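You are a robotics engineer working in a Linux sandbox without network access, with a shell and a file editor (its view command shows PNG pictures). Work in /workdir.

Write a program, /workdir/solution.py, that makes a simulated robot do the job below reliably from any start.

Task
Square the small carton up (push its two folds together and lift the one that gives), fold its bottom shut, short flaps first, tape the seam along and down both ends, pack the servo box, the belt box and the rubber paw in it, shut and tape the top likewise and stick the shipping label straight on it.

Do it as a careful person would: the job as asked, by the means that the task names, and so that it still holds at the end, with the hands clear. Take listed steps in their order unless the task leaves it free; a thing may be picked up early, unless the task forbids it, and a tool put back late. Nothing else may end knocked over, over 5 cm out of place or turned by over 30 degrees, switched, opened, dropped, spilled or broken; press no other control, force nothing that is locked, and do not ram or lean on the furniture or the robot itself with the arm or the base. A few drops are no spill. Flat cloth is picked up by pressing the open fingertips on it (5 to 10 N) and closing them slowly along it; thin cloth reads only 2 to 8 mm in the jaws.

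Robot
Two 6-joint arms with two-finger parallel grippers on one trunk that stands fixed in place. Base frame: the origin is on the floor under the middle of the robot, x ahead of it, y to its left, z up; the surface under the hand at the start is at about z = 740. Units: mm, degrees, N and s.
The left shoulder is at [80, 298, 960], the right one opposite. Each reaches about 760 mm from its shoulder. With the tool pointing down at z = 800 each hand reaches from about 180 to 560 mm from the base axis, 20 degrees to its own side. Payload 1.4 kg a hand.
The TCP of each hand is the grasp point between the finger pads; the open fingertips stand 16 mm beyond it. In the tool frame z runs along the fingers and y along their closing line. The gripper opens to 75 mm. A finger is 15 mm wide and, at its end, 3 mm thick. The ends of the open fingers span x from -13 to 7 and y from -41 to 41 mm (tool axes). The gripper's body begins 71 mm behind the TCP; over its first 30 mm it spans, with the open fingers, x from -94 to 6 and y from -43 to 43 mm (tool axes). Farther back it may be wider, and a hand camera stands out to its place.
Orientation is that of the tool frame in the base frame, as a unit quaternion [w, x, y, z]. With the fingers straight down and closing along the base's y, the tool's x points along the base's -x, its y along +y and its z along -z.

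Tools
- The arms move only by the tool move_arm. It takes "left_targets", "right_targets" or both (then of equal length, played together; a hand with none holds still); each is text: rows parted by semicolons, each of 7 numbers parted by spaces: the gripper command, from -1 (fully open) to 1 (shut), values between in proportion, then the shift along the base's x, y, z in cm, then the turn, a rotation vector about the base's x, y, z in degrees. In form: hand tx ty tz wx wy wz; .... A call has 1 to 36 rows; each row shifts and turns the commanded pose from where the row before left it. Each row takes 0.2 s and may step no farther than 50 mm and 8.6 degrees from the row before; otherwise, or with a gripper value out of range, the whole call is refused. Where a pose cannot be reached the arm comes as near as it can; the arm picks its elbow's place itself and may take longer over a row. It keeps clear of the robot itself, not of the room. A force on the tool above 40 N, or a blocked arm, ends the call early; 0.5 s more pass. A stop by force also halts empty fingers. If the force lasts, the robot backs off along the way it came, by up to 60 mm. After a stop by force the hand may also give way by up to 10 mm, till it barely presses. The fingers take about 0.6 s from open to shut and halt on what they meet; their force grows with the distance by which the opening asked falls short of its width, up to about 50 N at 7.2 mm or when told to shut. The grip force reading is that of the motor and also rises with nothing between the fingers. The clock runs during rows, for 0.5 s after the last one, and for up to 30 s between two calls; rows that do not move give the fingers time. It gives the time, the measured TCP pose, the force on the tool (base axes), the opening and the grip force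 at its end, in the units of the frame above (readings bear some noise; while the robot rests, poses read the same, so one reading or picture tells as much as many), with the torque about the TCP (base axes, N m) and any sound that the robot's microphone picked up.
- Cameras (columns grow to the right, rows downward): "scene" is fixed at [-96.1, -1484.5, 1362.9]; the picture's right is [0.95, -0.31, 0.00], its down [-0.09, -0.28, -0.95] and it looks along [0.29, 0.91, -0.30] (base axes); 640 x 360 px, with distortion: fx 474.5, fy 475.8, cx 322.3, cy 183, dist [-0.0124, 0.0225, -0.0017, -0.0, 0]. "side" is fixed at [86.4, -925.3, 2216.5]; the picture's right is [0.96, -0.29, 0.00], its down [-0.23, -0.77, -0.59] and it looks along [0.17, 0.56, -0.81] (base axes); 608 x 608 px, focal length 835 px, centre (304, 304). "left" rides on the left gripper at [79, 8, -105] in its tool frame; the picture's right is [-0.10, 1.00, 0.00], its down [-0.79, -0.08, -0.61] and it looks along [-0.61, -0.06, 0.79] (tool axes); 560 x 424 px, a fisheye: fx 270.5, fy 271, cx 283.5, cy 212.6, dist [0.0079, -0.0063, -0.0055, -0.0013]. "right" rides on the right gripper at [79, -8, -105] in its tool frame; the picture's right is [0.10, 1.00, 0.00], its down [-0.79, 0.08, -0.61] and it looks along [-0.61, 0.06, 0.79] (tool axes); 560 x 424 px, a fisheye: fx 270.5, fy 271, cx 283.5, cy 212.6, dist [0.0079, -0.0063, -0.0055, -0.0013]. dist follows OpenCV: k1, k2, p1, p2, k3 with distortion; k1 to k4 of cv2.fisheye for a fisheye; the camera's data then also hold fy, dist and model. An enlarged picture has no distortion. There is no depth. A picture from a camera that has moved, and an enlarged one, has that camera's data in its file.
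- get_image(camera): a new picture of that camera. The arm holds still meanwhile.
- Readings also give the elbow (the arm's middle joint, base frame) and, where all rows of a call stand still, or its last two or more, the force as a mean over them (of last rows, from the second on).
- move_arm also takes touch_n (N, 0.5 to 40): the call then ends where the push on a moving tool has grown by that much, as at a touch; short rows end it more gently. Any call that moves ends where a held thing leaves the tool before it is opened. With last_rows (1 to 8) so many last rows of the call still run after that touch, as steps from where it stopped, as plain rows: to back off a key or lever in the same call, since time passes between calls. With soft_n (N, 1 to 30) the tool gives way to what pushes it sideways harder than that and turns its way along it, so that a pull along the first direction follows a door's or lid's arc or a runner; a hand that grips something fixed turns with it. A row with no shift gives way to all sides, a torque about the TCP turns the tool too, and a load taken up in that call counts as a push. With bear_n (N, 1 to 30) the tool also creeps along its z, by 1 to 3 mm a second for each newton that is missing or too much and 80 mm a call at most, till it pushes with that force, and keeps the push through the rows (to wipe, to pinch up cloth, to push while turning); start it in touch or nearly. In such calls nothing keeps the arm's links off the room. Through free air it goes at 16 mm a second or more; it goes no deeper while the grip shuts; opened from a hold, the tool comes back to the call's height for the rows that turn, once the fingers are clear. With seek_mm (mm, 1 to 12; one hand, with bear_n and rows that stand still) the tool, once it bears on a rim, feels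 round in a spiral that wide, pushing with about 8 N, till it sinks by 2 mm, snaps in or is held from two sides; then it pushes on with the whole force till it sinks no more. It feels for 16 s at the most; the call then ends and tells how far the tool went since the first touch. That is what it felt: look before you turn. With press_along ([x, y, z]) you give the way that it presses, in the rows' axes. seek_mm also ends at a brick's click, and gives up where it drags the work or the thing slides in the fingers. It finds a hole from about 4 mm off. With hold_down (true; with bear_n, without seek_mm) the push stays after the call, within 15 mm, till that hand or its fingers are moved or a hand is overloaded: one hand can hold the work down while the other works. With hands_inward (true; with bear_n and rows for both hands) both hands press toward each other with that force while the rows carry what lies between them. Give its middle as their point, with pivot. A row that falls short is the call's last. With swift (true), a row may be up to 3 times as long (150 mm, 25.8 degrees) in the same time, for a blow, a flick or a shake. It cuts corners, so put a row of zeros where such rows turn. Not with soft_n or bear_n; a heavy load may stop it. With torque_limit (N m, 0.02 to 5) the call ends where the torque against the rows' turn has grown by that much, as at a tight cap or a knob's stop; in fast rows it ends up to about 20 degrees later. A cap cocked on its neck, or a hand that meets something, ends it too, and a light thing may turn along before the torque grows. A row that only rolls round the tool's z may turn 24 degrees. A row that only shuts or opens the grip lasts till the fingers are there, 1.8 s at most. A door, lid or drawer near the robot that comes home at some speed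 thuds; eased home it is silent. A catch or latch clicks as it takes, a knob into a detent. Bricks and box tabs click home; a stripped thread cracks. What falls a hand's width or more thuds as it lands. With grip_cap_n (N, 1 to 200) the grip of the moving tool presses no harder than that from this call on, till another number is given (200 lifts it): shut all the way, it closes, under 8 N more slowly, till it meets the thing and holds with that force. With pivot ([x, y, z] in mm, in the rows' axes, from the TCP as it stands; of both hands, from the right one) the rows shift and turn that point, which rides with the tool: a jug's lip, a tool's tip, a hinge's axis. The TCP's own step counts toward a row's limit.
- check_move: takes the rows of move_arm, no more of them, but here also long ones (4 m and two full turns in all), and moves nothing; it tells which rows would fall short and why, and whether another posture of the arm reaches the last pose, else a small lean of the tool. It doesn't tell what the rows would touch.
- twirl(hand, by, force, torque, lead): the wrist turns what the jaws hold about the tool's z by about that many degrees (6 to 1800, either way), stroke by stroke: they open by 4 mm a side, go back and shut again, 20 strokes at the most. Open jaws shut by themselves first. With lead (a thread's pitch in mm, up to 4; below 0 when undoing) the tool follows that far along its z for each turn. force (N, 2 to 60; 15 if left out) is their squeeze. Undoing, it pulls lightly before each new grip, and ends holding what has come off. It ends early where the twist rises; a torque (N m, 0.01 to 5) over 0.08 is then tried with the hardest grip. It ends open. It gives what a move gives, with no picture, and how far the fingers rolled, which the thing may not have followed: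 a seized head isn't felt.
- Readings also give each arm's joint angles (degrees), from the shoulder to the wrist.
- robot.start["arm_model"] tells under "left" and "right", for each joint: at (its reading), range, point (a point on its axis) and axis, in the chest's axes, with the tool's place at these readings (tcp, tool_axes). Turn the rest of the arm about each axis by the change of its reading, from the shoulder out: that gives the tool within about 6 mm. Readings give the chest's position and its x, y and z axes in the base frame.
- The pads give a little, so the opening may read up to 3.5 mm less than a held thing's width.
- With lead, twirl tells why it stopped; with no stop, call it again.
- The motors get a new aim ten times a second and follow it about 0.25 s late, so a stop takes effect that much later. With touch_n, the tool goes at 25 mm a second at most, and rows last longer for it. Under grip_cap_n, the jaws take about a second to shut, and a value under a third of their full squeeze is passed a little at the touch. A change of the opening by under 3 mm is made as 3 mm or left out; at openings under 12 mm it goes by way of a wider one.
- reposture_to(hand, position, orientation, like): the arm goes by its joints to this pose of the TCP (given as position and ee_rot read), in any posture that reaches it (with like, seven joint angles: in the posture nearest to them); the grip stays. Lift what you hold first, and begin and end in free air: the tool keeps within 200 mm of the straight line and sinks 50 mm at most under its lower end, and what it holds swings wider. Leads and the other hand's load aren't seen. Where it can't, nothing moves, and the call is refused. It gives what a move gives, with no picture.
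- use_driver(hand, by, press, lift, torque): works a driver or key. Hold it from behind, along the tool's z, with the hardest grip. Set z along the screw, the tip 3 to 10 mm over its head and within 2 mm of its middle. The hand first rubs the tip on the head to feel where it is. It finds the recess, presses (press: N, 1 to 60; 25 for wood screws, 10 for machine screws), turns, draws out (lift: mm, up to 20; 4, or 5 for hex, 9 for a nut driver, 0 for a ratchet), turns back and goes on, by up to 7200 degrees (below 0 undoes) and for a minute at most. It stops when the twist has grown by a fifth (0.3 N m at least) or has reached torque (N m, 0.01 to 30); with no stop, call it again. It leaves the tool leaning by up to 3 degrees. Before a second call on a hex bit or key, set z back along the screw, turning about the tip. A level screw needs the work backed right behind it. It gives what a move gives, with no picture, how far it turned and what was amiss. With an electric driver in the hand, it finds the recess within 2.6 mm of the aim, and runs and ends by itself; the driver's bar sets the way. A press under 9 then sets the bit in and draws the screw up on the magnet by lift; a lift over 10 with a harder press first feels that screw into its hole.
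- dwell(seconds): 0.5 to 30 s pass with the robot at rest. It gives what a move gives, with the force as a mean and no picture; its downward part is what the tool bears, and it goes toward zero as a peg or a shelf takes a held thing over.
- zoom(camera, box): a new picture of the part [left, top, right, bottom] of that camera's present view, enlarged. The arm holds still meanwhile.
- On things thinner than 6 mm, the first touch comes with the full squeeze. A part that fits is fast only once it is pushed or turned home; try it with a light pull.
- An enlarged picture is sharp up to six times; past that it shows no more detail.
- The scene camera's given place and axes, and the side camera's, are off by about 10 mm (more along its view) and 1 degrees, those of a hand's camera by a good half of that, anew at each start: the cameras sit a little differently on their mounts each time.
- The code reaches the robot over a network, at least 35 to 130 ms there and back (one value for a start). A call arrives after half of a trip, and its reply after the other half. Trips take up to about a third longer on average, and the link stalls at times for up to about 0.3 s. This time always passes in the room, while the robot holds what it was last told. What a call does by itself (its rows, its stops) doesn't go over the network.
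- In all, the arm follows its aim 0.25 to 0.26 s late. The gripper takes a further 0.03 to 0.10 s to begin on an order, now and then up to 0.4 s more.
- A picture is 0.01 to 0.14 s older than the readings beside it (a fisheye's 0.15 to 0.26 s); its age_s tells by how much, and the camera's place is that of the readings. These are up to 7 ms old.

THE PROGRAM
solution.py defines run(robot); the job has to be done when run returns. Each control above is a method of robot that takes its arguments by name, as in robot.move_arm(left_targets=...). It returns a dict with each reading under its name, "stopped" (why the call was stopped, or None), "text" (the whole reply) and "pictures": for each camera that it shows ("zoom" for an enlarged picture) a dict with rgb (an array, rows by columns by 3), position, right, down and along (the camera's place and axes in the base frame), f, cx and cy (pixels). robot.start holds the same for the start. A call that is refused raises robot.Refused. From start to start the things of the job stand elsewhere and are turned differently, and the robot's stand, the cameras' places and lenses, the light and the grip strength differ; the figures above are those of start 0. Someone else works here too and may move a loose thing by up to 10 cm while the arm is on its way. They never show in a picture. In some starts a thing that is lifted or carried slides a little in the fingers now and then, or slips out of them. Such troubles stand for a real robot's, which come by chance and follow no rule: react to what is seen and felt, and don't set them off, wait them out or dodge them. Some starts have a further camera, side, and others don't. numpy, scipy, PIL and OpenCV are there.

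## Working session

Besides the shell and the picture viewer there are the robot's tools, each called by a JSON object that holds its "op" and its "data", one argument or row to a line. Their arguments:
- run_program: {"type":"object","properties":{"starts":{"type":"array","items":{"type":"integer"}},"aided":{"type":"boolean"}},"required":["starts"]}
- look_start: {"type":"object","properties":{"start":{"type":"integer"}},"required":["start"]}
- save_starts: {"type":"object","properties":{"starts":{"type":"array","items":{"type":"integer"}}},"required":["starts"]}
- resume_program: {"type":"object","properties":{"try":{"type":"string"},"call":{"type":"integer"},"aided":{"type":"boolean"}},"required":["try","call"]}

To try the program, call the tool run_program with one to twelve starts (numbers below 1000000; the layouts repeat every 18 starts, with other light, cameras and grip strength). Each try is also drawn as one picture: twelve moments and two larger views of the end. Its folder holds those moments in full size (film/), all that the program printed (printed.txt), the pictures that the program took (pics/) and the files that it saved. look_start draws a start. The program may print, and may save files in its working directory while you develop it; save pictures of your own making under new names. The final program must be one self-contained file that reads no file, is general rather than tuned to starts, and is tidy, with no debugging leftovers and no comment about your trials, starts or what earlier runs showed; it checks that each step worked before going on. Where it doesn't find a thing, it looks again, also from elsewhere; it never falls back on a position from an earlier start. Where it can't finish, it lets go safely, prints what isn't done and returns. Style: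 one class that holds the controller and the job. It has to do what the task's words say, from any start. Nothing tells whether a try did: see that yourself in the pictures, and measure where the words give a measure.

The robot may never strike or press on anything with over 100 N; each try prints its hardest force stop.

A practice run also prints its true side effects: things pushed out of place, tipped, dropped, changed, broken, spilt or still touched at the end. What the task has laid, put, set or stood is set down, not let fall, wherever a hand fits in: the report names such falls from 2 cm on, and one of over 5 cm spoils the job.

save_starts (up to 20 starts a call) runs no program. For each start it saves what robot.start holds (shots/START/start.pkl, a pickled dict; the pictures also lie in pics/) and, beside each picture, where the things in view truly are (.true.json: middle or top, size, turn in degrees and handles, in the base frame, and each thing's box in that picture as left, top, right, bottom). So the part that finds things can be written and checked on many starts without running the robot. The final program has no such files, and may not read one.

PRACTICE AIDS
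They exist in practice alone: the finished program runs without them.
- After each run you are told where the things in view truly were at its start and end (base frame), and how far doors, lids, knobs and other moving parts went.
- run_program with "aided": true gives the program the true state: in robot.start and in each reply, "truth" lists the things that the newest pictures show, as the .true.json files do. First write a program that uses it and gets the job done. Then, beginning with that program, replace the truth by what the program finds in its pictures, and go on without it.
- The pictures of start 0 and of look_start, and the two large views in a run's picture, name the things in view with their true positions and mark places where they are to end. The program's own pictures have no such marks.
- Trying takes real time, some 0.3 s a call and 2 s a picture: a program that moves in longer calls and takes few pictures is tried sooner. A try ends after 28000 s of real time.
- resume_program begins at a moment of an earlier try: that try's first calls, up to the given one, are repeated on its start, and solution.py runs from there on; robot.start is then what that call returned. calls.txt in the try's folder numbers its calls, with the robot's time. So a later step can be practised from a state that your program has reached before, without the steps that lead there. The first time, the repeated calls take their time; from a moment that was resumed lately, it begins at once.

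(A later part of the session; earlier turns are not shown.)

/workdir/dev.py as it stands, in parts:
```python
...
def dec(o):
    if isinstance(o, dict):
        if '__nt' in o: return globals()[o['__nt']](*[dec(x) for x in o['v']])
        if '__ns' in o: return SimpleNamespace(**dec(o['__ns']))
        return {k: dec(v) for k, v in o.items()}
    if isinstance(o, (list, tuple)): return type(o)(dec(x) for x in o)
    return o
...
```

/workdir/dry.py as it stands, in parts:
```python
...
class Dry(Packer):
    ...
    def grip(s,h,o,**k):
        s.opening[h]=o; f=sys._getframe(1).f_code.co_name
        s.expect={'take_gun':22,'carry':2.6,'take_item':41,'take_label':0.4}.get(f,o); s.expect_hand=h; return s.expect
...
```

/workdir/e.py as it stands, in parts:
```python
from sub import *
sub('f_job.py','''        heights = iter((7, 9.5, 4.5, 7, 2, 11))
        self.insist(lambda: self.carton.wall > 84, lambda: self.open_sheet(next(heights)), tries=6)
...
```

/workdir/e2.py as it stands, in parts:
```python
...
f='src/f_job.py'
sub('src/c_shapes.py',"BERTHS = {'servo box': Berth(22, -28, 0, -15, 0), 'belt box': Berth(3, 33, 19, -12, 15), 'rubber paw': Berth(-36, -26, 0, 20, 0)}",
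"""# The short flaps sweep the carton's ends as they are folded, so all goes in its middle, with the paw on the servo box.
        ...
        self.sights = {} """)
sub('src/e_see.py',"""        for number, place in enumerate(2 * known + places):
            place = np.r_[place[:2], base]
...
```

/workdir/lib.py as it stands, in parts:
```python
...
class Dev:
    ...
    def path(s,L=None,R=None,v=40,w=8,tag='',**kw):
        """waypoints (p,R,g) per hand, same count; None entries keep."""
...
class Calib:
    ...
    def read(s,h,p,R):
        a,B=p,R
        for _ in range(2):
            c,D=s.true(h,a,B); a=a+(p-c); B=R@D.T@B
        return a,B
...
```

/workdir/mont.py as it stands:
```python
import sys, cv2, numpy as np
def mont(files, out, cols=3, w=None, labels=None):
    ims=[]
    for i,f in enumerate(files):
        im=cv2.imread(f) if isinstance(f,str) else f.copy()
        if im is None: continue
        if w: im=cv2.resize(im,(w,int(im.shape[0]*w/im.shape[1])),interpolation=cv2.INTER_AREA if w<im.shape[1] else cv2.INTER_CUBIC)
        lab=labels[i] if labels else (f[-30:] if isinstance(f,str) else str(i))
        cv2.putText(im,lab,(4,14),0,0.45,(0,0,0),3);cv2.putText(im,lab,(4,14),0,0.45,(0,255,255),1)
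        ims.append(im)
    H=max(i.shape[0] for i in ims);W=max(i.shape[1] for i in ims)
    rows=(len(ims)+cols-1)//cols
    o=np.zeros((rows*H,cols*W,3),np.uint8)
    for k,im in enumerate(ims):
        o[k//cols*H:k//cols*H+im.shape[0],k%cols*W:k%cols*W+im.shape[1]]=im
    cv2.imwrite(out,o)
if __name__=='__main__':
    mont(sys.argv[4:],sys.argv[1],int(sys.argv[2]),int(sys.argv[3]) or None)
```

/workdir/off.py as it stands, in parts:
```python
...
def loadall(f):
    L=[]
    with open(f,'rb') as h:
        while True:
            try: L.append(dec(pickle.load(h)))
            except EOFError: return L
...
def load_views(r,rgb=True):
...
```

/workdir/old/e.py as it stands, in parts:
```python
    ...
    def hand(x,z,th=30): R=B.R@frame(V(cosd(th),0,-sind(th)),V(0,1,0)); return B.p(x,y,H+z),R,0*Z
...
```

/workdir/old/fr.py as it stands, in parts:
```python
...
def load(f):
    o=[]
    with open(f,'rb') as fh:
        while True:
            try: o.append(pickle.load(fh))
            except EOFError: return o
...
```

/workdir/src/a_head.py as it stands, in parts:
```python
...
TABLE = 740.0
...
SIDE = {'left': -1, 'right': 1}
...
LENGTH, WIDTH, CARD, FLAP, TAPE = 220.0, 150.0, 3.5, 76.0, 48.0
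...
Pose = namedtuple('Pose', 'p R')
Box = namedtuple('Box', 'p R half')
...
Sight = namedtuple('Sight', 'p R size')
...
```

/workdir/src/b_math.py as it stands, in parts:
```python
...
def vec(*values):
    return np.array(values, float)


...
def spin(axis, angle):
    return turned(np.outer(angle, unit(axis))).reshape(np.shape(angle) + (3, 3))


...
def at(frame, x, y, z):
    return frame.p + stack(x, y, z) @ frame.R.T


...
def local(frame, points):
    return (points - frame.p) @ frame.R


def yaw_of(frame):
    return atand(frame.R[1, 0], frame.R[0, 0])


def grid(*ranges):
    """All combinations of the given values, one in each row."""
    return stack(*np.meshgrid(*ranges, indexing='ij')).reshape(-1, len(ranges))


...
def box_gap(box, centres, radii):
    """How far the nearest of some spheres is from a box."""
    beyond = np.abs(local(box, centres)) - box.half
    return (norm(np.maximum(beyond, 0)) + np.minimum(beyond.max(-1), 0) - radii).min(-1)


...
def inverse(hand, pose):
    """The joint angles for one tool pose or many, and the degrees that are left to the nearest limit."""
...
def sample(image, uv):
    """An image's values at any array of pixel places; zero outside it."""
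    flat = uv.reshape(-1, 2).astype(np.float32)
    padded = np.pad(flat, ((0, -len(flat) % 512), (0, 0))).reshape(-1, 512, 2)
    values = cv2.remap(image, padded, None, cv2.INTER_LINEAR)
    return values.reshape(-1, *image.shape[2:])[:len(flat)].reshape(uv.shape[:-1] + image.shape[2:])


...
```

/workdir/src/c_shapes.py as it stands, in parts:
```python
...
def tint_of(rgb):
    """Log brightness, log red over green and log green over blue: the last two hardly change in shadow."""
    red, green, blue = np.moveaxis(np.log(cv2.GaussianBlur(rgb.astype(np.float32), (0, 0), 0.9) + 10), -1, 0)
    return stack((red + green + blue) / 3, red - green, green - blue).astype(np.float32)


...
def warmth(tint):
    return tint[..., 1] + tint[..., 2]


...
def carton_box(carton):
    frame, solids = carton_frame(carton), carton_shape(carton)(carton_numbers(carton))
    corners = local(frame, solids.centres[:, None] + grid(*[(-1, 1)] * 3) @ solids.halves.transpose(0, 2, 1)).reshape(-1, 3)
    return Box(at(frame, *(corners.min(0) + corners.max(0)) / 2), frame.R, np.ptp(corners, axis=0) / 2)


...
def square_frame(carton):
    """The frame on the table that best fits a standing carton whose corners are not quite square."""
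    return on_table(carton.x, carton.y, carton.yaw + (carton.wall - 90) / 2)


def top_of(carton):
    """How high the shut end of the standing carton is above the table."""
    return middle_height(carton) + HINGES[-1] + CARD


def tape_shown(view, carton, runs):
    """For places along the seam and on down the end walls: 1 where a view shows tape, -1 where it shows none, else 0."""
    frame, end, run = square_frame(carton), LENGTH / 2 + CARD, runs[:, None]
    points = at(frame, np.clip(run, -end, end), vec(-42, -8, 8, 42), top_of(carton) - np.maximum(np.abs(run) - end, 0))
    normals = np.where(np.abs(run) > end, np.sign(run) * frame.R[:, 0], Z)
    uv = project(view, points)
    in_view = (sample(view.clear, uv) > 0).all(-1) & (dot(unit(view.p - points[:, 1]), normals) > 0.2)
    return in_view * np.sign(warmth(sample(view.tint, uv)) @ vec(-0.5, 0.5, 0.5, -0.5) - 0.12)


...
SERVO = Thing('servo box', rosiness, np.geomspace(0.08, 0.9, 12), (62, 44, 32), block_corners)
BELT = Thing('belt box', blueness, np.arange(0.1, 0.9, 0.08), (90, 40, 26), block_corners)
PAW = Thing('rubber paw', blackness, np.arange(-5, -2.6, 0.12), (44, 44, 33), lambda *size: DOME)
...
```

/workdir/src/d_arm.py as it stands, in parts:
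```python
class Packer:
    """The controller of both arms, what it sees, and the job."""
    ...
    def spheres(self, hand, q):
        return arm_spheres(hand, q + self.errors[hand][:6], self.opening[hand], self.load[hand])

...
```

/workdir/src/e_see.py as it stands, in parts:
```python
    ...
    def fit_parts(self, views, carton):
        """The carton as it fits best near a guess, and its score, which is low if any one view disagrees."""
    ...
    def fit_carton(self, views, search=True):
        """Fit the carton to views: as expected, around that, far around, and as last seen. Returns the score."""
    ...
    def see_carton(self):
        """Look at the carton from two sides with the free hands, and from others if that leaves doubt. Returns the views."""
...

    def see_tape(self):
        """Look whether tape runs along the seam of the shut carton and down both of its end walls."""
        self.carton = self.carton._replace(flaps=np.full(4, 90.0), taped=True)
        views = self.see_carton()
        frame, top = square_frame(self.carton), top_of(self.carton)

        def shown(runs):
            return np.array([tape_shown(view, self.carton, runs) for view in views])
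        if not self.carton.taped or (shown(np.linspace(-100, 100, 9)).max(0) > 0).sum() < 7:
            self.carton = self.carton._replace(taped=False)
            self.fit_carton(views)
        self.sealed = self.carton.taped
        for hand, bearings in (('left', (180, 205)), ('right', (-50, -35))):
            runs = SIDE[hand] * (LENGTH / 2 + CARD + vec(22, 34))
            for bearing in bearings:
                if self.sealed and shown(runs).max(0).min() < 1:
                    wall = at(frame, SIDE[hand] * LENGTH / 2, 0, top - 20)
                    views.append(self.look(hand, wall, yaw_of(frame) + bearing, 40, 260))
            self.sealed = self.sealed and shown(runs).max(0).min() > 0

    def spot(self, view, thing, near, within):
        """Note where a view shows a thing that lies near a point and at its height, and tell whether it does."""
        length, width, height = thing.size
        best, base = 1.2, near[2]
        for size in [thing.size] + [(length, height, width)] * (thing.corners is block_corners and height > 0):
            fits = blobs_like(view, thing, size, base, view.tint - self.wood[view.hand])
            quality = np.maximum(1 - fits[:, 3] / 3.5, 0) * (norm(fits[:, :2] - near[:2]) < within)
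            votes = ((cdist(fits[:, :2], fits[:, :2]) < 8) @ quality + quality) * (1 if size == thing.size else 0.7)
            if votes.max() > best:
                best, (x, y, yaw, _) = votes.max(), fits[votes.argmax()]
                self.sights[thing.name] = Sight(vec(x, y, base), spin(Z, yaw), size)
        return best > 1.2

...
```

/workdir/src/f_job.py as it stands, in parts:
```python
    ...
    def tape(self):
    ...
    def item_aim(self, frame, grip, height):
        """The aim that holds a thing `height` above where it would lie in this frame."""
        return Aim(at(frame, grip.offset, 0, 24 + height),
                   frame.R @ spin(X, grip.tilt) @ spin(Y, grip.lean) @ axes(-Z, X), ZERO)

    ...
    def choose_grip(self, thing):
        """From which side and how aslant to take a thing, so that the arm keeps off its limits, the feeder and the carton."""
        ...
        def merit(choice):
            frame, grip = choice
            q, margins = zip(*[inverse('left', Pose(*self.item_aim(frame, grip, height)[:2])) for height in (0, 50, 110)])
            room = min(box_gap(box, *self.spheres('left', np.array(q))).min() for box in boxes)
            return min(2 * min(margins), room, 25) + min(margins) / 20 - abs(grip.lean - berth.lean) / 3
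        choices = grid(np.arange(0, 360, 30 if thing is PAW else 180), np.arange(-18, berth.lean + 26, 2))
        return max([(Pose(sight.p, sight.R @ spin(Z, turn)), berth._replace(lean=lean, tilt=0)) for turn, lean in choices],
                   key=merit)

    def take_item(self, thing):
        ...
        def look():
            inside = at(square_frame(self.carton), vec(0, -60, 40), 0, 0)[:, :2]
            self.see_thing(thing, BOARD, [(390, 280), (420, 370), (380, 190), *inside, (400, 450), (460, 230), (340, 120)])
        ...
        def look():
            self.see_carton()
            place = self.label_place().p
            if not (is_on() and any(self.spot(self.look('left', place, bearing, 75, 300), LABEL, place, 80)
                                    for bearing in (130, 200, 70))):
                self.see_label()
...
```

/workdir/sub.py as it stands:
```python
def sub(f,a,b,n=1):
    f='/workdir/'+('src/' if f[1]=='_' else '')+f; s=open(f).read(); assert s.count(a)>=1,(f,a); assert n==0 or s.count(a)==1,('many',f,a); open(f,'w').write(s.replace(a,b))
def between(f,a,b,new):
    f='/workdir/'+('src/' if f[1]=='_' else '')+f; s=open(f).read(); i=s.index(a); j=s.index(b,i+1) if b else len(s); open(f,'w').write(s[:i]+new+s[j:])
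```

View /workdir/v/a.png

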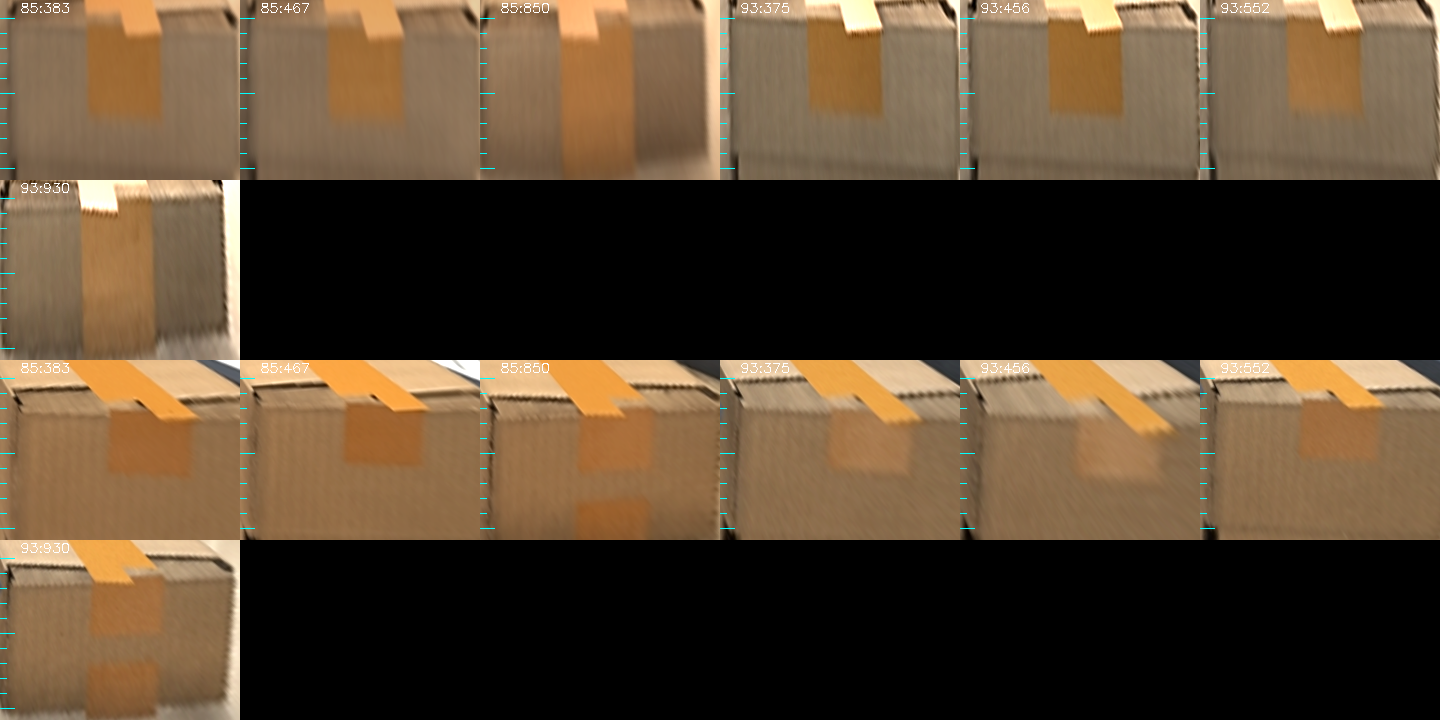

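```bash
cd /workdir && cat off.py | head -40; ls runs/086_start86/ | head -30; python3 - <<'EOF'
exec(open('off.py').read())
V={v.n:v for v in load_views('086_start86')}
cv2.imwrite('v/a.png',np.hstack([V[495].rgb[:,:,::-1],V[499].rgb[:,:,::-1]]))
EOF
```

```text
"""offline helpers: exec(open('off.py').read())"""
import glob,pickle,json,time,sys,os
SRC=''.join(open(f).read() for f in sorted(glob.glob('/workdir/src/*.py'))); OPT={'dry':1}
exec(compile(SRC,'src','exec')); exec(open('/workdir/dev.py').read()); exec(open('/workdir/devx.py').read())
from mont import mont
def loadall(f):
    L=[]
    with open(f,'rb') as h:
        while True:
            try: L.append(dec(pickle.load(h)))
            except EOFError: return L
def rundir(r): return sorted(glob.glob(f'/workdir/runs/{r}*'))[-1]
def load_views(r,rgb=True):
    d=rundir(r); out=[]; cal={}
    if os.path.exists(d+'/survey.pk'): cal={n:(p,R) for n,p,R in loadall(d+'/survey.pk')[0]['poses']}
    for o in loadall(d+'/views.pk'):
        v=SimpleNamespace(**o['view']); v.n=o['n']; v.edges={}; v.tag=o['tag']; v.guess=o['carton']; v.truth={t['name'].replace('small carton ',''):t for t in o['truth']}; v.run=os.path.basename(d)
        v.file=d+'/pics/'+PICS(d)[len(out)]
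        if rgb: v.rgb=cv2.imread(v.file)[:,:,::-1].copy(); v.clear=cv2.imdecode(v.clear,0); v.tint=tint_of(v.rgb)
        if v.n in cal: v.p,v.R=cal[v.n]
        out.append(v)
    return out
_P={}
def PICS(d):
    if d not in _P: _P[d]=sorted((f for f in os.listdir(d+'/pics') if f.endswith(('left.png','right.png')) and not f.startswith('000')),key=lambda f:int(f.split('_')[0]))
    return _P[d]
def truths(views):
    T={}
    for v in views: T.update(v.truth)
    return T
def masked(v):
    im=v.rgb[:,:,::-1].copy(); cv2.drawContours(im,cv2.findContours(v.clear,cv2.RETR_LIST,cv2.CHAIN_APPROX_SIMPLE)[0],-1,(255,0,255),1); return im
def draw(v,solids,im=None,c=(0,255,0),k=2):
    if im is None: im=cv2.resize(v.rgb[:,:,::-1],None,fx=k,fy=k,interpolation=cv2.INTER_CUBIC)
    parts,places,_=outline(solids); P=spots(solids,parts,places); P=P[unhidden(solids,P,v.p)]
    for u in project(v,P): cv2.circle(im,tuple(np.round((u+0.5)*k-0.5).astype(int).tolist()),1,c,-1)
    return im
def crop(v,im,solids,k=2,m=40):
    u=project(v,solids.centres)*k; c=(u.min(0)+u.max(0))/2; w=np.ptp(u,axis=0).max()/2+m*k
    return cv2.getRectSubPix(im,(int(2*w),int(2*w)),(float(c[0]),float(c[1])))
047_s0.jpg
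063_s1.jpg
080_s2.jpg
107_s3.jpg
137_s4.jpg
152_s5.jpg
227_s6.jpg
284_s7.jpg
365_s8.jpg
403_s9.jpg
420_s10.jpg
433_s11.jpg
559_s12.jpg
572_s13.jpg
645_s14.jpg
701_s15.jpg
785_s16.jpg
846_s17.jpg
865_s18.jpg
calls.pk
calls.txt
film
film.png
fits.pk
moves.txt
notes.txt
pics
printed.txt
solution.py
state_0.pk
```

View /workdir/v/a.png

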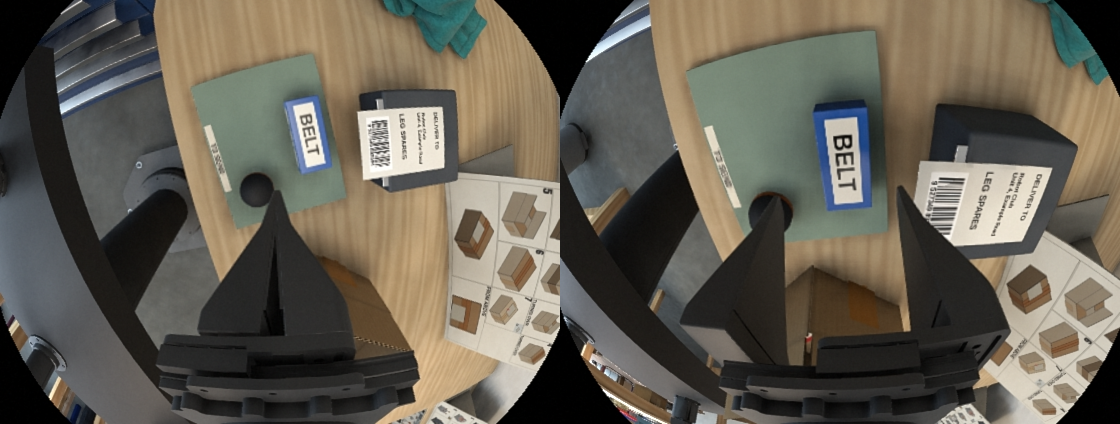

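```bash
cd /workdir && cat > /tmp/ed3.py <<'EOF'
import sys; sys.path.insert(0,'/workdir')
from sub import *
sub('f_job.py',"""            return min(2 * min(margins), room, 25) + min(margins) / 20 - abs(grip.lean - berth.lean) / 3
        choices = grid(np.arange(0, 360, 30 if thing is PAW else 180), np.arange(-18, berth.lean + 26, 2))
        return max([(Pose(sight.p, sight.R @ spin(Z, turn)), berth._replace(lean=lean, tilt=0)) for turn, lean in choices],
                   key=merit)
""","""            strain = abs(grip.lean - berth.lean) / 3 + abs(grip.tilt)
            return min(2 * min(margins), room, 25) + min(room, 0) + min(margins) / 20 - strain
        choices = grid(np.arange(0, 360, 30 if thing is PAW else 180), np.arange(-18, berth.lean + 26, 2), (-10, 0, 10))
        return max([(Pose(sight.p, sight.R @ spin(Z, turn)), berth._replace(lean=lean, tilt=tilt))
                    for turn, lean, tilt in choices], key=merit)
""")
between('e_see.py','    def see_tape(self):','    def spot(self','''    def see_tape(self):
        """Look whether tape runs along the seam of the shut carton and down both of its end walls."""
        self.carton = self.carton._replace(flaps=np.full(4, 90.0), taped=True)
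        views = self.see_carton()
        along = np.max([tape_shown(view, self.carton, np.linspace(-100, 100, 9)) for view in views], 0)
        if not self.carton.taped or along.sum() < 7:
            self.carton = self.carton._replace(taped=False)
            self.fit_carton(views)
        self.sealed = self.carton.taped and self.see_tab('left', (180, 205)) and self.see_tab('right', (-50, -35))

    def see_tab(self, hand, bearings):
        """Tell whether the tape runs down the end wall on a hand's side."""
        frame, runs = square_frame(self.carton), SIDE[hand] * (LENGTH / 2 + CARD + vec(22, 34))
        wall = at(frame, SIDE[hand] * LENGTH / 2, 0, top_of(self.carton) - 20)
        for bearing in bearings:
            view = self.look(hand, wall, yaw_of(frame) + bearing, 40, 260)
            if any(tape_shown(view, carton, runs).all() for carton in (self.carton, self.fit_parts([view], self.carton)[0])):
                return True
        return False

''')
sub('c_shapes.py','''    """For places along the seam and on down the end walls: 1 where a view shows tape, -1 where it shows none, else 0."""''',
'''    """At which places along the seam, and on down the end walls, a view shows tape."""''')
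sub('c_shapes.py',"""    return in_view * np.sign(warmth(sample(view.tint, uv)) @ vec(-0.5, 0.5, 0.5, -0.5) - 0.12)
""","""    return in_view & (warmth(sample(view.tint, uv)) @ vec(-0.5, 0.5, 0.5, -0.5) > 0.12)
""")
EOF
python3 /tmp/ed3.py && cat > t48.py <<'EOF'
# tab check on the stored close views, with and without a refit; and the grip choices
exec(open('off.py').read())
P=Packer.__new__(Packer); P.random=np.random.default_rng(0)
for d in sorted(sum([glob.glob(f'runs/{a}_*') for a in sys.argv[1:]],[])):
    a=os.path.basename(d); ns=[(int(l.split()[0]),l.split()[-2:]) for l in open(d+'/notes.txt') if 'tape seen' in l]; V=load_views(a,rgb=False); F=loadall(d+'/fits.pk'); out=[]
    for n,res in ns:
        f=[f for f in F if max(f['views'])<=n][-1]; c=f['after']
        if res[0]!='True': continue
        s=res[1][0]+':'
        for v in V:
            if max(f['views'])<v.n<=n:
                v.rgb=cv2.imread(v.file)[:,:,::-1].copy(); v.clear=cv2.imdecode(v.clear,0); v.tint=tint_of(v.rgb)
                runs=SIDE[v.hand]*(LENGTH/2+CARD+vec(22,34)); c2,sc=P.fit_parts([v],c); dd=local(square_frame(c),vec(c2.x,c2.y,TABLE))
                s+=f' {v.hand[0]}{int(tape_shown(v,c,runs).all())}{int(tape_shown(v,c2,runs).all())}({dd[0]:.0f},{dd[1]:.0f})'; v.edges={}; v.rgb=v.tint=None
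        out.append(s)
    print(a[2:3]+a[-3:],' | '.join(out))
EOF
python3 t48.py 085 086 2>&1 | cut -c1-200
```

```text
5t73 T: r11(2,2) | T: r11(5,2)
5t74 T: r11(2,1) | T: r11(-0,3)
5t76 T: r11(-1,2) | T: r11(0,2)
5t77 T: r11(-3,2) | T: r11(-2,4)
5t78 T: r11(1,1) | T: r11(2,2)
5t80 F: l00(6,2) l00(6,2) | T: r11(-3,6) | T: r11(0,6)
5t83 T: r11(0,2) | F: l00(1,-1) l00(2,-1) | T: r11(-0,1)
5t85 T: r11(3,0)
5t86 T: r11(-0,1) | T: r11(1,2)
5t87 T: r11(1,2) | T: r11(3,2)
5t88 T: r11(-1,1) | T: r11(1,0)
5t89 T: r11(2,5) | T: r11(4,3)
6100 T: r11(2,3) | T: r11(5,2)
6t74 T: r11(-0,4) | T: r11(1,4)
6t80 T: r11(-1,4) | T: r11(0,5)
6t85 F: r01(8,-3) r01(9,-3) | T: r11(6,-3) | T: r11(8,-4)
6t86 T: r11(-0,-0) | T: r11(2,1)
6t93 F: r01(4,1) r01(5,1) | F: r01(3,1) r00(5,0) | T: r11(3,1) | T: r11(3,1)
6t97 T: r11(3,2) | T: r11(2,3)
6t99 T: r11(2,2) | T: r11(3,2)
```

```bash
cd /workdir && cat > t49.py <<'EOF'
# grip choices for the first sight of each thing
exec(open('off.py').read())
import re
for d in sorted(sum([glob.glob(f'runs/{a}_*') for a in sys.argv[1:]],[])):
    st=dec(pickle.load(open(d+'/state_12.pk','rb'))); P=Packer.__new__(Packer); P.__dict__.update(st); out=[]; seen=set()
    for l in open(d+'/notes.txt'):
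        m=re.match(r'\d+\s+spot (.*) True (\S+) (\S+) (\S+) (\S+) \((.*?)\)',l)
        if m and m[1] not in seen:
            seen.add(m[1]); P.sights[m[1]]=Sight(vec(*map(float,m.groups()[1:4])),spin(Z,float(m[5])),eval(m[6]))
            if m[1]=='label': continue
            th=[t for t in (SERVO,BELT,PAW) if t.name==m[1]][0]; P.opening['left']=th.size[1]+21; P.load['left']=(); t=time.process_time(); fr,g=P.choose_grip(th); t=time.process_time()-t
            label=P.sights['label']; boxes=Box(at(label,13,0,-38),label.R,vec(73,60,38)),carton_box(P.carton)
            def rm(g):
                q,mg=zip(*[inverse('left',Pose(*P.item_aim(fr,g,h)[:2])) for h in (0,50,110)]); return [int(box_gap(b,*P.spheres('left',np.array(q))).min()) for b in boxes],int(min(mg))
            out.append(f'{m[1][:4]} l{g.lean:.0f} t{g.tilt:.0f} {rm(g)}'+(f' was {rm(g._replace(tilt=0))}' if g.tilt else ''))
    print(d[-3:],' | '.join(out),f'{t:.1f}s')
EOF
python3 t49.py 083 085 086 2>&1 | cut -c1-170 | sort -u -k1,1
```

```text
100 serv l12 t0 ([25, 103], 43) | belt l6 t0 ([67, 25], 37) | rubb l-4 t0 ([113, 80], 34) 1.1s
t54 serv l4 t0 ([25, 70], 33) | belt l-10 t0 ([114, 88], 31) | rubb l-4 t0 ([102, 180], 34) 1.3s
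t55 serv l-18 t0 ([26, 19], 23) | belt l-10 t0 ([103, 44], 33) | rubb l-6 t0 ([24, 66], 18) 1.4s
t57 serv l20 t0 ([9, 108], 46) | belt l-10 t0 ([27, 15], 9) | rubb l-4 t0 ([82, 63], 31) 1.5s
t60 serv l-4 t0 ([65, 33], 32) | belt l-10 t0 ([130, 165], 31) | rubb l-4 t0 ([62, 142], 27) 1.0s
t61 serv l-4 t0 ([127, 144], 33) | belt l-10 t0 ([49, 102], 26) | rubb l-4 t0 ([123, 66], 32) 1.4s
t62 serv l-4 t0 ([71, 100], 29) | belt l-10 t0 ([129, 175], 28) | rubb l-4 t0 ([50, 222], 25) 1.2s
t63 serv l-4 t0 ([84, 144], 24) | belt l-8 t0 ([38, 221], 12) | rubb l-8 t0 ([24, 93], 25) 1.4s
t64 serv l14 t0 ([26, 104], 46) | belt l6 t0 ([65, 26], 37) | rubb l-4 t0 ([99, 143], 34) 1.4s
t65 serv l-18 t0 ([30, 6], 7) | belt l-10 t0 ([114, 28], 29) | rubb l-4 t0 ([33, 68], 30) 1.4s
t66 serv l-4 t0 ([126, 155], 28) | belt l-10 t0 ([25, 111], 22) | rubb l-4 t0 ([107, 60], 31) 1.4s
t69 serv l-4 t0 ([68, 110], 32) | belt l8 t0 ([0, 94], 27) | rubb l-4 t0 ([60, 44], 29) 1.4s
t71 serv l-18 t0 ([14, 93], 28) | belt l-10 t0 ([97, 188], 29) | rubb l-4 t0 ([55, 241], 24) 1.3s
t73 serv l-14 t10 ([34, 25], 21) was ([25, 8], 21) | belt l-10 t0 ([100, 39], 33) | rubb l-8 t0 ([24, 57], 19) 1.5s
t74 serv l20 t0 ([8, 91], 51) | belt l-8 t0 ([56, 25], 21) | rubb l-4 t0 ([83, 95], 33) 1.3s
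t76 serv l-4 t0 ([23, 23], 25) | belt l-10 t0 ([97, 82], 34) | rubb l-4 t0 ([22, 153], 23) 1.5s
t77 serv l-4 t0 ([97, 146], 35) | belt l-10 t0 ([5, 64], 32) | rubb l-4 t0 ([58, 87], 33) 1.4s
t78 serv l-4 t0 ([67, 34], 31) | belt l-10 t0 ([131, 165], 31) | rubb l-4 t0 ([38, 133], 30) 1.4s
t80 serv l-4 t0 ([69, 105], 28) | belt l-10 t0 ([133, 175], 29) | rubb l-4 t0 ([51, 228], 25) 1.5s
t83 serv l-18 t10 ([43, 18], 6) was ([33, 2], 7) | belt l-10 t0 ([114, 25], 29) | rubb l-4 t0 ([33, 62], 30) 1.5s
t85 serv l-6 t10 ([22, 22], 34) was ([11, 5], 29) | belt l-10 t0 ([63, 105], 33) | rubb l12 t0 ([25, 97], 40) 1.3s
t86 serv l-4 t0 ([71, 81], 32) | belt l0 t-10 ([8, 62], 40) was ([-1, 61], 26) | rubb l-4 t0 ([36, 44], 29) 1.5s
t87 serv l-4 t0 ([69, 111], 32) | belt l2 t0 ([0, 44], 22) | rubb l-4 t0 ([47, 66], 29) 1.5s
t88 serv l-4 t0 ([67, 197], 32) | belt l-10 t0 ([34, 265], 24) | rubb l18 t0 ([24, 183], 44) 1.2s
t89 serv l-18 t0 ([11, 89], 28) | belt l-10 t0 ([97, 191], 28) | rubb l-4 t0 ([61, 247], 20) 1.2s
t93 serv l20 t0 ([9, 108], 46) | belt l-10 t0 ([26, 14], 9) | rubb l-4 t0 ([70, 83], 31) 1.2s
t97 serv l-4 t0 ([126, 143], 33) | belt l-10 t0 ([47, 94], 27) | rubb l-4 t0 ([127, 33], 30) 1.2s
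t99 serv l-4 t0 ([86, 143], 24) | belt l-6 t0 ([42, 222], 14) | rubb l4 t0 ([25, 149], 20) 1.2s
```

```bash
cd /workdir && grep -n "def " src/f_job.py | head -150 && cat t49.py
```

```text
4:    def survey(self):
18:    def take_stock(self, views, points):
40:    def sheet_room(self, places):
44:    def sheet_cost(self, places):
51:    def sheet_way(self):
62:    def parking_place(self):
77:    def withdraw(self, *hands, back=35, up=45):
84:    def release(self, hand):
91:    def let_go(self):
101:    def attempt(self, action):
111:    def insist(self, done, act, look=None, tries=3):
125:    def gun_aim(self, held, pose, point=GUN_CENTRE, force=ZERO, borne=1.0, gives=ZERO):
131:    def gun_at(self, held, place, height, borne=1.0):
135:    def take_gun(self, held, way_back):
150:    def lay_gun(self, held, place):
158:    def bring_gun_back(self, held, via):
165:    def push_gun(self, start, direction, press):
177:    def shift_gun(self, place):
182:        def course():
185:        def reach(held):
203:    def move_gun(self, place, within):
206:    def park_gun(self):
210:    def return_gun(self):
215:    def drag_sheet(self):
221:        def aim(hand, place, height):
225:        def dragging(hand):
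237:    def sheet_misfit(self):
241:    def lay_out(self):
245:    def open_sheet(self, ledge_height):
252:        def lift(x, z, force=ZERO):
255:        def swing(first, last, push):
261:        def expect(wall):
284:    def square_up(self):
285:        def once():
294:    def clasp(self, course, swing, outcome):
296:        def aims(x, y, z, yaw, gap=0, squeeze=0):
319:    def shift_carton(self, start, goal):
326:    def swing_tube(self):
332:    def carry(self, lean, course):
338:        def aim(x, y, yaw, roll, lift, back=0, lean=lean):
356:    def stand_up(self):
358:        def roll():
364:    def turn_to(self, place, yaw, within):
366:        def turn():
373:        def is_there():
377:    def tip_over(self):
395:    def flap_aims(self, flaps, angles, radii=56, pushes=0, sinks=2, ups=0):
413:    def bend(self, flaps, angles, radii, pushes, sinks=2):
420:    def leave_flaps(self, flaps, angles, radii, rest):
430:    def spread(self):
440:    def fold(self, flaps, which):
446:        def pair(folding, backing):
460:    def overfold(self):
471:    def fold_pair(self, flaps):
475:    def fold_short_flaps(self):
481:    def fold_long_flaps(self):
487:    def press_shut(self):
499:    def holding_aim(self, height, force=0):
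504:    def hold_flap(self):
511:    def run_tape(self, held):
518:        def aim(x, z, lean, press=0, facing=0, drag=0):
523:        def roll(*where, step=5, gain=0.5, **how):
527:        def stick(*where, **how):
572:    def tape(self):
573:        def once():
589:    def item_aim(self, frame, grip, height):
594:    def berth_of(self, thing):
605:    def berth_way(self, berth):
611:    def choose_grip(self, thing):
616:        def merit(choice):
626:    def take_item(self, thing):
645:    def set_down(self, aims):
656:    def is_packed(self, thing):
659:    def pack(self, thing):
660:        def put_in():
666:        def look():
673:    def pack_all(self):
682:    def label_aim(self, frame, x, z, pitch=30):
685:    def label_place(self):
689:    def choose_slant(self, frame):
699:    def take_label(self):
716:    def lay_label(self):
721:        def finger(x, y, z, force=0):
744:    def stick_label(self):
745:        def is_on():
748:        def stick():
753:        def look():
767:    def steps(self):
768:        def shut(end):
781:    def work(self):
785:            def again():
796:def run(robot):
# grip choices for the first sight of each thing
exec(open('off.py').read())
import re
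for d in sorted(sum([glob.glob(f'runs/{a}_*') for a in sys.argv[1:]],[])):
    st=dec(pickle.load(open(d+'/state_12.pk','rb'))); P=Packer.__new__(Packer); P.__dict__.update(st); out=[]; seen=set()
    for l in open(d+'/notes.txt'):
        m=re.match(r'\d+\s+spot (.*) True (\S+) (\S+) (\S+) (\S+) \((.*?)\)',l)
        if m and m[1] not in seen:
            seen.add(m[1]); P.sights[m[1]]=Sight(vec(*map(float,m.groups()[1:4])),spin(Z,float(m[5])),eval(m[6]))
            if m[1]=='label': continue
            th=[t for t in (SERVO,BELT,PAW) if t.name==m[1]][0]; P.opening['left']=th.size[1]+21; P.load['left']=(); t=time.process_time(); fr,g=P.choose_grip(th); t=time.process_time()-t
            label=P.sights['label']; boxes=Box(at(label,13,0,-38),label.R,vec(73,60,38)),carton_box(P.carton)
            def rm(g):
                q,mg=zip(*[inverse('left',Pose(*P.item_aim(fr,g,h)[:2])) for h in (0,50,110)]); return [int(box_gap(b,*P.spheres('left',np.array(q))).min()) for b in boxes],int(min(mg))
            out.append(f'{m[1][:4]} l{g.lean:.0f} t{g.tilt:.0f} {rm(g)}'+(f' was {rm(g._replace(tilt=0))}' if g.tilt else ''))
    print(d[-3:],' | '.join(out),f'{t:.1f}s')
```

```bash
cd /workdir && sed -n 583,680p src/f_job.py
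```

```text
            self.bring_gun_back(TAPE_GRIP, HOIST)
        whole = False
        self.insist(lambda: whole and self.sealed, once, lambda: (self.see_gun(), self.see_tape()), tries=4)

    # ----------------------------------------------------------------------------------------------------- packing

    def item_aim(self, frame, grip, height):
        """The aim that holds a thing `height` above where it would lie in this frame."""
        return Aim(at(frame, grip.offset, 0, 24 + height),
                   frame.R @ spin(X, grip.tilt) @ spin(Y, grip.lean) @ axes(-Z, X), ZERO)

    def berth_of(self, thing):
        """Where a thing goes in the carton. The paw goes on the servo box, or beside it if that lies too far off."""
        berth = BERTHS[thing.name]
        if thing is not PAW:
            return berth
        aside = (local(square_frame(self.carton), self.sights[SERVO.name].p) - berth.p) * (X + Y)
        if abs(aside[0]) < 32:
            return berth._replace(p=berth.p + np.clip(aside, -12, 12))
        x = -np.sign(aside[0]) * max(56 - abs(aside[0]), 0)
        return berth._replace(p=berth.p + (x, 0, -28), lean=berth.lean - x / 3)

    def berth_way(self, berth):
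        """Aims that lead from above the carton down between its flaps to a berth."""
        frame, (x, y, z) = square_frame(self.carton), berth.p
        return [self.item_aim(Pose(at(frame, x, share * y, 0), frame.R), berth._replace(tilt=share * berth.tilt), height)
                for height, share in ((208, 0.3), (136, 0.4), (86, 0.7), (34 + z / 2 + 8, 1), (z, 1))]

    def choose_grip(self, thing):
        """From which side and how aslant to take a thing, so that the arm keeps off its limits, the feeder and the carton."""
        sight, berth, label = self.sights[thing.name], BERTHS[thing.name], self.sights[LABEL.name]
        boxes = Box(at(label, 13, 0, -38), label.R, vec(73, 60, 38)), carton_box(self.carton)

        def merit(choice):
            frame, grip = choice
            q, margins = zip(*[inverse('left', Pose(*self.item_aim(frame, grip, height)[:2])) for height in (0, 50, 110)])
            room = min(box_gap(box, *self.spheres('left', np.array(q))).min() for box in boxes)
            strain = abs(grip.lean - berth.lean) / 3 + abs(grip.tilt)
            return min(2 * min(margins), room, 25) + min(room, 0) + min(margins) / 20 - strain
        choices = grid(np.arange(0, 360, 30 if thing is PAW else 180), np.arange(-18, berth.lean + 26, 2), (-10, 0, 10))
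        return max([(Pose(sight.p, sight.R @ spin(Z, turn)), berth._replace(lean=lean, tilt=tilt))
                    for turn, lean, tilt in choices], key=merit)

    def take_item(self, thing):
        """Grip a thing across its width, after a last look from close by."""
        self.opening['left'] = thing.size[1] + 21
        frame, grip = self.choose_grip(thing)
        self.travel(left=self.item_aim(frame, grip, 110))
        self.settle(4, turn_gain=0.7, left=self.item_aim(frame, grip, 90))
        if not self.spot(self.picture('left'), thing, frame.p, 25):
            raise RuntimeError(f'the {thing.name} is no longer where it was')
        sight = self.sights[thing.name]
        frame = Pose(sight.p, frame.R @ spin(Z, (thing is not PAW) * wrap(yaw_of(sight) - yaw_of(frame), 180)))
        self.settle(turn_gain=0.7, left=self.item_aim(frame, grip, 42))
        self.lower('left', [self.item_aim(frame, grip, height) for height in (10, 0)])
        if np.abs(self.grip('left', SHUT, grip_cap_n=22) + 1.5 - vec(*thing.size[1:])).min() > 6:
            raise RuntimeError(f'the {thing.name} is not in the jaws')
        spheres = local(self.item_aim(frame, grip, 0), at(frame, vec(-1, 0, 1) * (sight.size[0] / 2 - 20), 0, 16))
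        self.carries('left', np.c_[spheres, np.full(3, 28)],
                     lambda: self.set_down([self.item_aim(frame, grip, height) for height in (110, 40, 0)]))
        self.drive(12, gain=0, left=[self.item_aim(frame, grip, height) for height in (10, 110)])

    def set_down(self, aims):
        """Lower what the left hand holds through these aims, let go of it at the last, and come up the same way."""
        self.travel(left=aims[0])
        self.settle(3, left=aims[0])
        for aim in aims[1:-1]:
            self.drive(gain=0.7, left=aim)
        self.drive(8, gain=0, left=aims[-1])
        self.carries('left', ())
        self.grip('left', self.width('left') + 13, grip_cap_n=200)
        self.drive(gain=0, left=aims[-2::-1])

    def is_packed(self, thing):
        return (np.abs(local(square_frame(self.carton), self.sights[thing.name].p)[:2]) < (LENGTH / 2, WIDTH / 2)).all()

    def pack(self, thing):
        def put_in():
            berth, frame = self.berth_of(thing), square_frame(self.carton)
            self.take_item(thing)
            self.set_down(self.berth_way(berth))
            self.sights[thing.name] = Sight(at(frame, *berth.p), frame.R, thing.size)

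        def look():
            inside = at(square_frame(self.carton), vec(0, -60, 40), 0, 0)[:, :2]
            self.see_thing(thing, BOARD, [(390, 280), (420, 370), (380, 190), *inside, (400, 450), (460, 230), (340, 120)])
        self.travel(right=HOME)
        look()
        self.insist(lambda: self.is_packed(thing), put_in, look, tries=5)

    def pack_all(self):
        self.see_label()
        while self.to_pack:
            self.pack(self.to_pack[0])
            del self.to_pack[0]
            self.see_carton()

    # --------------------------------------------------------------------------------------------------- the label
```

```bash
cd /workdir && python3 t49.py 083 084 085 086 2>&1 | tail -40
```

```text
t54 serv l4 t0 ([25, 70], 33) | belt l-10 t0 ([114, 88], 31) | rubb l-4 t0 ([102, 180], 34) 1.2s
t55 serv l-18 t0 ([26, 19], 23) | belt l-10 t0 ([103, 44], 33) | rubb l-6 t0 ([24, 66], 18) 1.2s
t57 serv l20 t0 ([9, 108], 46) | belt l-10 t0 ([27, 15], 9) | rubb l-4 t0 ([82, 63], 31) 1.2s
t60 serv l-4 t0 ([65, 33], 32) | belt l-10 t0 ([130, 165], 31) | rubb l-4 t0 ([62, 142], 27) 1.2s
t61 serv l-4 t0 ([127, 144], 33) | belt l-10 t0 ([49, 102], 26) | rubb l-4 t0 ([123, 66], 32) 1.2s
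t62 serv l-4 t0 ([71, 100], 29) | belt l-10 t0 ([129, 175], 28) | rubb l-4 t0 ([50, 222], 25) 1.2s
t63 serv l-4 t0 ([84, 144], 24) | belt l-8 t0 ([38, 221], 12) | rubb l-8 t0 ([24, 93], 25) 1.2s
t64 serv l14 t0 ([26, 104], 46) | belt l6 t0 ([65, 26], 37) | rubb l-4 t0 ([99, 143], 34) 1.2s
t65 serv l-18 t0 ([30, 6], 7) | belt l-10 t0 ([114, 28], 29) | rubb l-4 t0 ([33, 68], 30) 1.2s
t66 serv l-4 t0 ([126, 155], 28) | belt l-10 t0 ([25, 111], 22) | rubb l-4 t0 ([107, 60], 31) 1.2s
t69 serv l-4 t0 ([68, 110], 32) | belt l8 t0 ([0, 94], 27) | rubb l-4 t0 ([60, 44], 29) 1.2s
t71 serv l-18 t0 ([14, 93], 28) | belt l-10 t0 ([97, 188], 29) | rubb l-4 t0 ([55, 241], 24) 1.2s
t72 serv l6 t0 ([25, 67], 35) | belt l-10 t0 ([115, 83], 31) | rubb l-4 t0 ([68, 156], 33) 1.3s
t73 serv l-14 t10 ([34, 25], 21) was ([25, 8], 21) | belt l-10 t0 ([100, 39], 33) | rubb l-8 t0 ([24, 57], 19) 1.3s
t74 serv l20 t0 ([8, 91], 51) | belt l-8 t0 ([56, 25], 21) | rubb l-4 t0 ([83, 95], 33) 1.3s
t76 serv l-4 t0 ([23, 23], 25) | belt l-10 t0 ([97, 82], 34) | rubb l-4 t0 ([22, 153], 23) 1.3s
t77 serv l-4 t0 ([97, 146], 35) | belt l-10 t0 ([5, 64], 32) | rubb l-4 t0 ([58, 87], 33) 1.3s
t78 serv l-4 t0 ([67, 34], 31) | belt l-10 t0 ([131, 165], 31) | rubb l-4 t0 ([38, 133], 30) 1.3s
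t80 serv l-4 t0 ([69, 105], 28) | belt l-10 t0 ([133, 175], 29) | rubb l-4 t0 ([51, 228], 25) 1.3s
t83 serv l-18 t10 ([43, 18], 6) was ([33, 2], 7) | belt l-10 t0 ([114, 25], 29) | rubb l-4 t0 ([33, 62], 30) 1.3s
t85 serv l-6 t10 ([22, 22], 34) was ([11, 5], 29) | belt l-10 t0 ([63, 105], 33) | rubb l12 t0 ([25, 97], 40) 1.3s
t86 serv l-4 t0 ([71, 81], 32) | belt l0 t-10 ([8, 62], 40) was ([-1, 61], 26) | rubb l-4 t0 ([36, 44], 29) 1.4s
t87 serv l-4 t0 ([69, 111], 32) | belt l2 t0 ([0, 44], 22) | rubb l-4 t0 ([47, 66], 29) 1.1s
t88 serv l-4 t0 ([67, 197], 32) | belt l-10 t0 ([34, 265], 24) | rubb l18 t0 ([24, 183], 44) 0.9s
t89 serv l-18 t0 ([11, 89], 28) | belt l-10 t0 ([97, 191], 28) | rubb l-4 t0 ([61, 247], 20) 1.0s
100 serv l12 t0 ([25, 103], 43) | belt l6 t0 ([67, 25], 37) | rubb l-4 t0 ([113, 80], 34) 1.0s
t74 serv l20 t0 ([8, 91], 51) | belt l-10 t0 ([49, 27], 19) | rubb l-4 t0 ([81, 95], 33) 1.4s
t80 serv l-4 t0 ([69, 100], 28) | belt l-10 t0 ([126, 174], 27) | rubb l-4 t0 ([57, 231], 22) 1.4s
t85 serv l-6 t10 ([22, 22], 34) was ([12, 4], 29) | belt l-10 t0 ([65, 103], 33) | rubb l12 t0 ([25, 93], 39) 1.4s
t86 serv l-4 t0 ([75, 83], 32) | belt l0 t-10 ([9, 65], 41) was ([0, 64], 26) | rubb l-4 t0 ([38, 47], 29) 1.5s
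t93 serv l20 t0 ([9, 108], 46) | belt l-10 t0 ([26, 14], 9) | rubb l-4 t0 ([70, 83], 31) 1.2s
t97 serv l-4 t0 ([126, 143], 33) | belt l-10 t0 ([47, 94], 27) | rubb l-4 t0 ([127, 33], 30) 1.0s
t99 serv l-4 t0 ([86, 143], 24) | belt l-6 t0 ([42, 222], 14) | rubb l4 t0 ([25, 149], 20) 1.5s
```

```bash
cd /workdir && grep -n "BERTHS" -A5 src/a_head.py src/b_math.py src/c_shapes.py | head -30; cat sub.py; cat mk.py
```

```text
src/c_shapes.py:283:BERTHS = {'servo box': Berth(vec(0, -22, 5), 0, -4, -4), 'belt box': Berth(vec(2, 33, 8), 18, -10, 16),
src/c_shapes.py-284-          'rubber paw': Berth(vec(0, -22, 36), 0, -4, -7)}
src/c_shapes.py-285-COMPASS = heading(np.arange(0, 360, 15))
src/c_shapes.py-286-
src/c_shapes.py-287-
src/c_shapes.py-288-def fit_outline(view, rim, corners):
def sub(f,a,b,n=1):
    f='/workdir/'+('src/' if f[1]=='_' else '')+f; s=open(f).read(); assert s.count(a)>=1,(f,a); assert n==0 or s.count(a)==1,('many',f,a); open(f,'w').write(s.replace(a,b))
def between(f,a,b,new):
    f='/workdir/'+('src/' if f[1]=='_' else '')+f; s=open(f).read(); i=s.index(a); j=s.index(b,i+1) if b else len(s); open(f,'w').write(s[:i]+new+s[j:])
"""mk.py [final] [to=N] [from=RUN:STEP] [x=extra.py] [key=value] : builds solution.py"""
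import sys,glob,base64,zlib,pickle,os
src=''.join(open(f).read() for f in sorted(glob.glob('/workdir/src/*.py')))
if 'final' not in sys.argv:
    O=dict(a.split('=',1) for a in sys.argv[1:] if '=' in a); O={k:int(v) if v.isdigit() else v for k,v in O.items()}
    if 'from' in O:
        r,k=O['from'].split(':'); run=glob.glob(f'/workdir/runs/{r}*')[0]; b=open(f'{run}/state_{k}.pk','rb').read(); O['state']=base64.b64encode(zlib.compress(b)).decode()
        print('resume',os.path.basename(run),'call',pickle.loads(b)['_n'],'t',pickle.loads(b)['reading']['time'])
    src+=f'\n\nOPT = {O!r}\n'+open('/workdir/dev.py').read()+open('/workdir/devx.py').read()+(open('/workdir/'+O['x']).read() if 'x' in O else '')
    src+='''
def run(robot):
    d = Dev(robot)
    try: d.work()
    finally: d.index = getattr(d, 'end', 0); d.save('end'); note('end call', d.robot.n, 't', d.reading['time'], 'cpu', round(time.process_time()))
'''
open('/workdir/solution.py','w').write(src); compile(src,'solution.py','exec')
```

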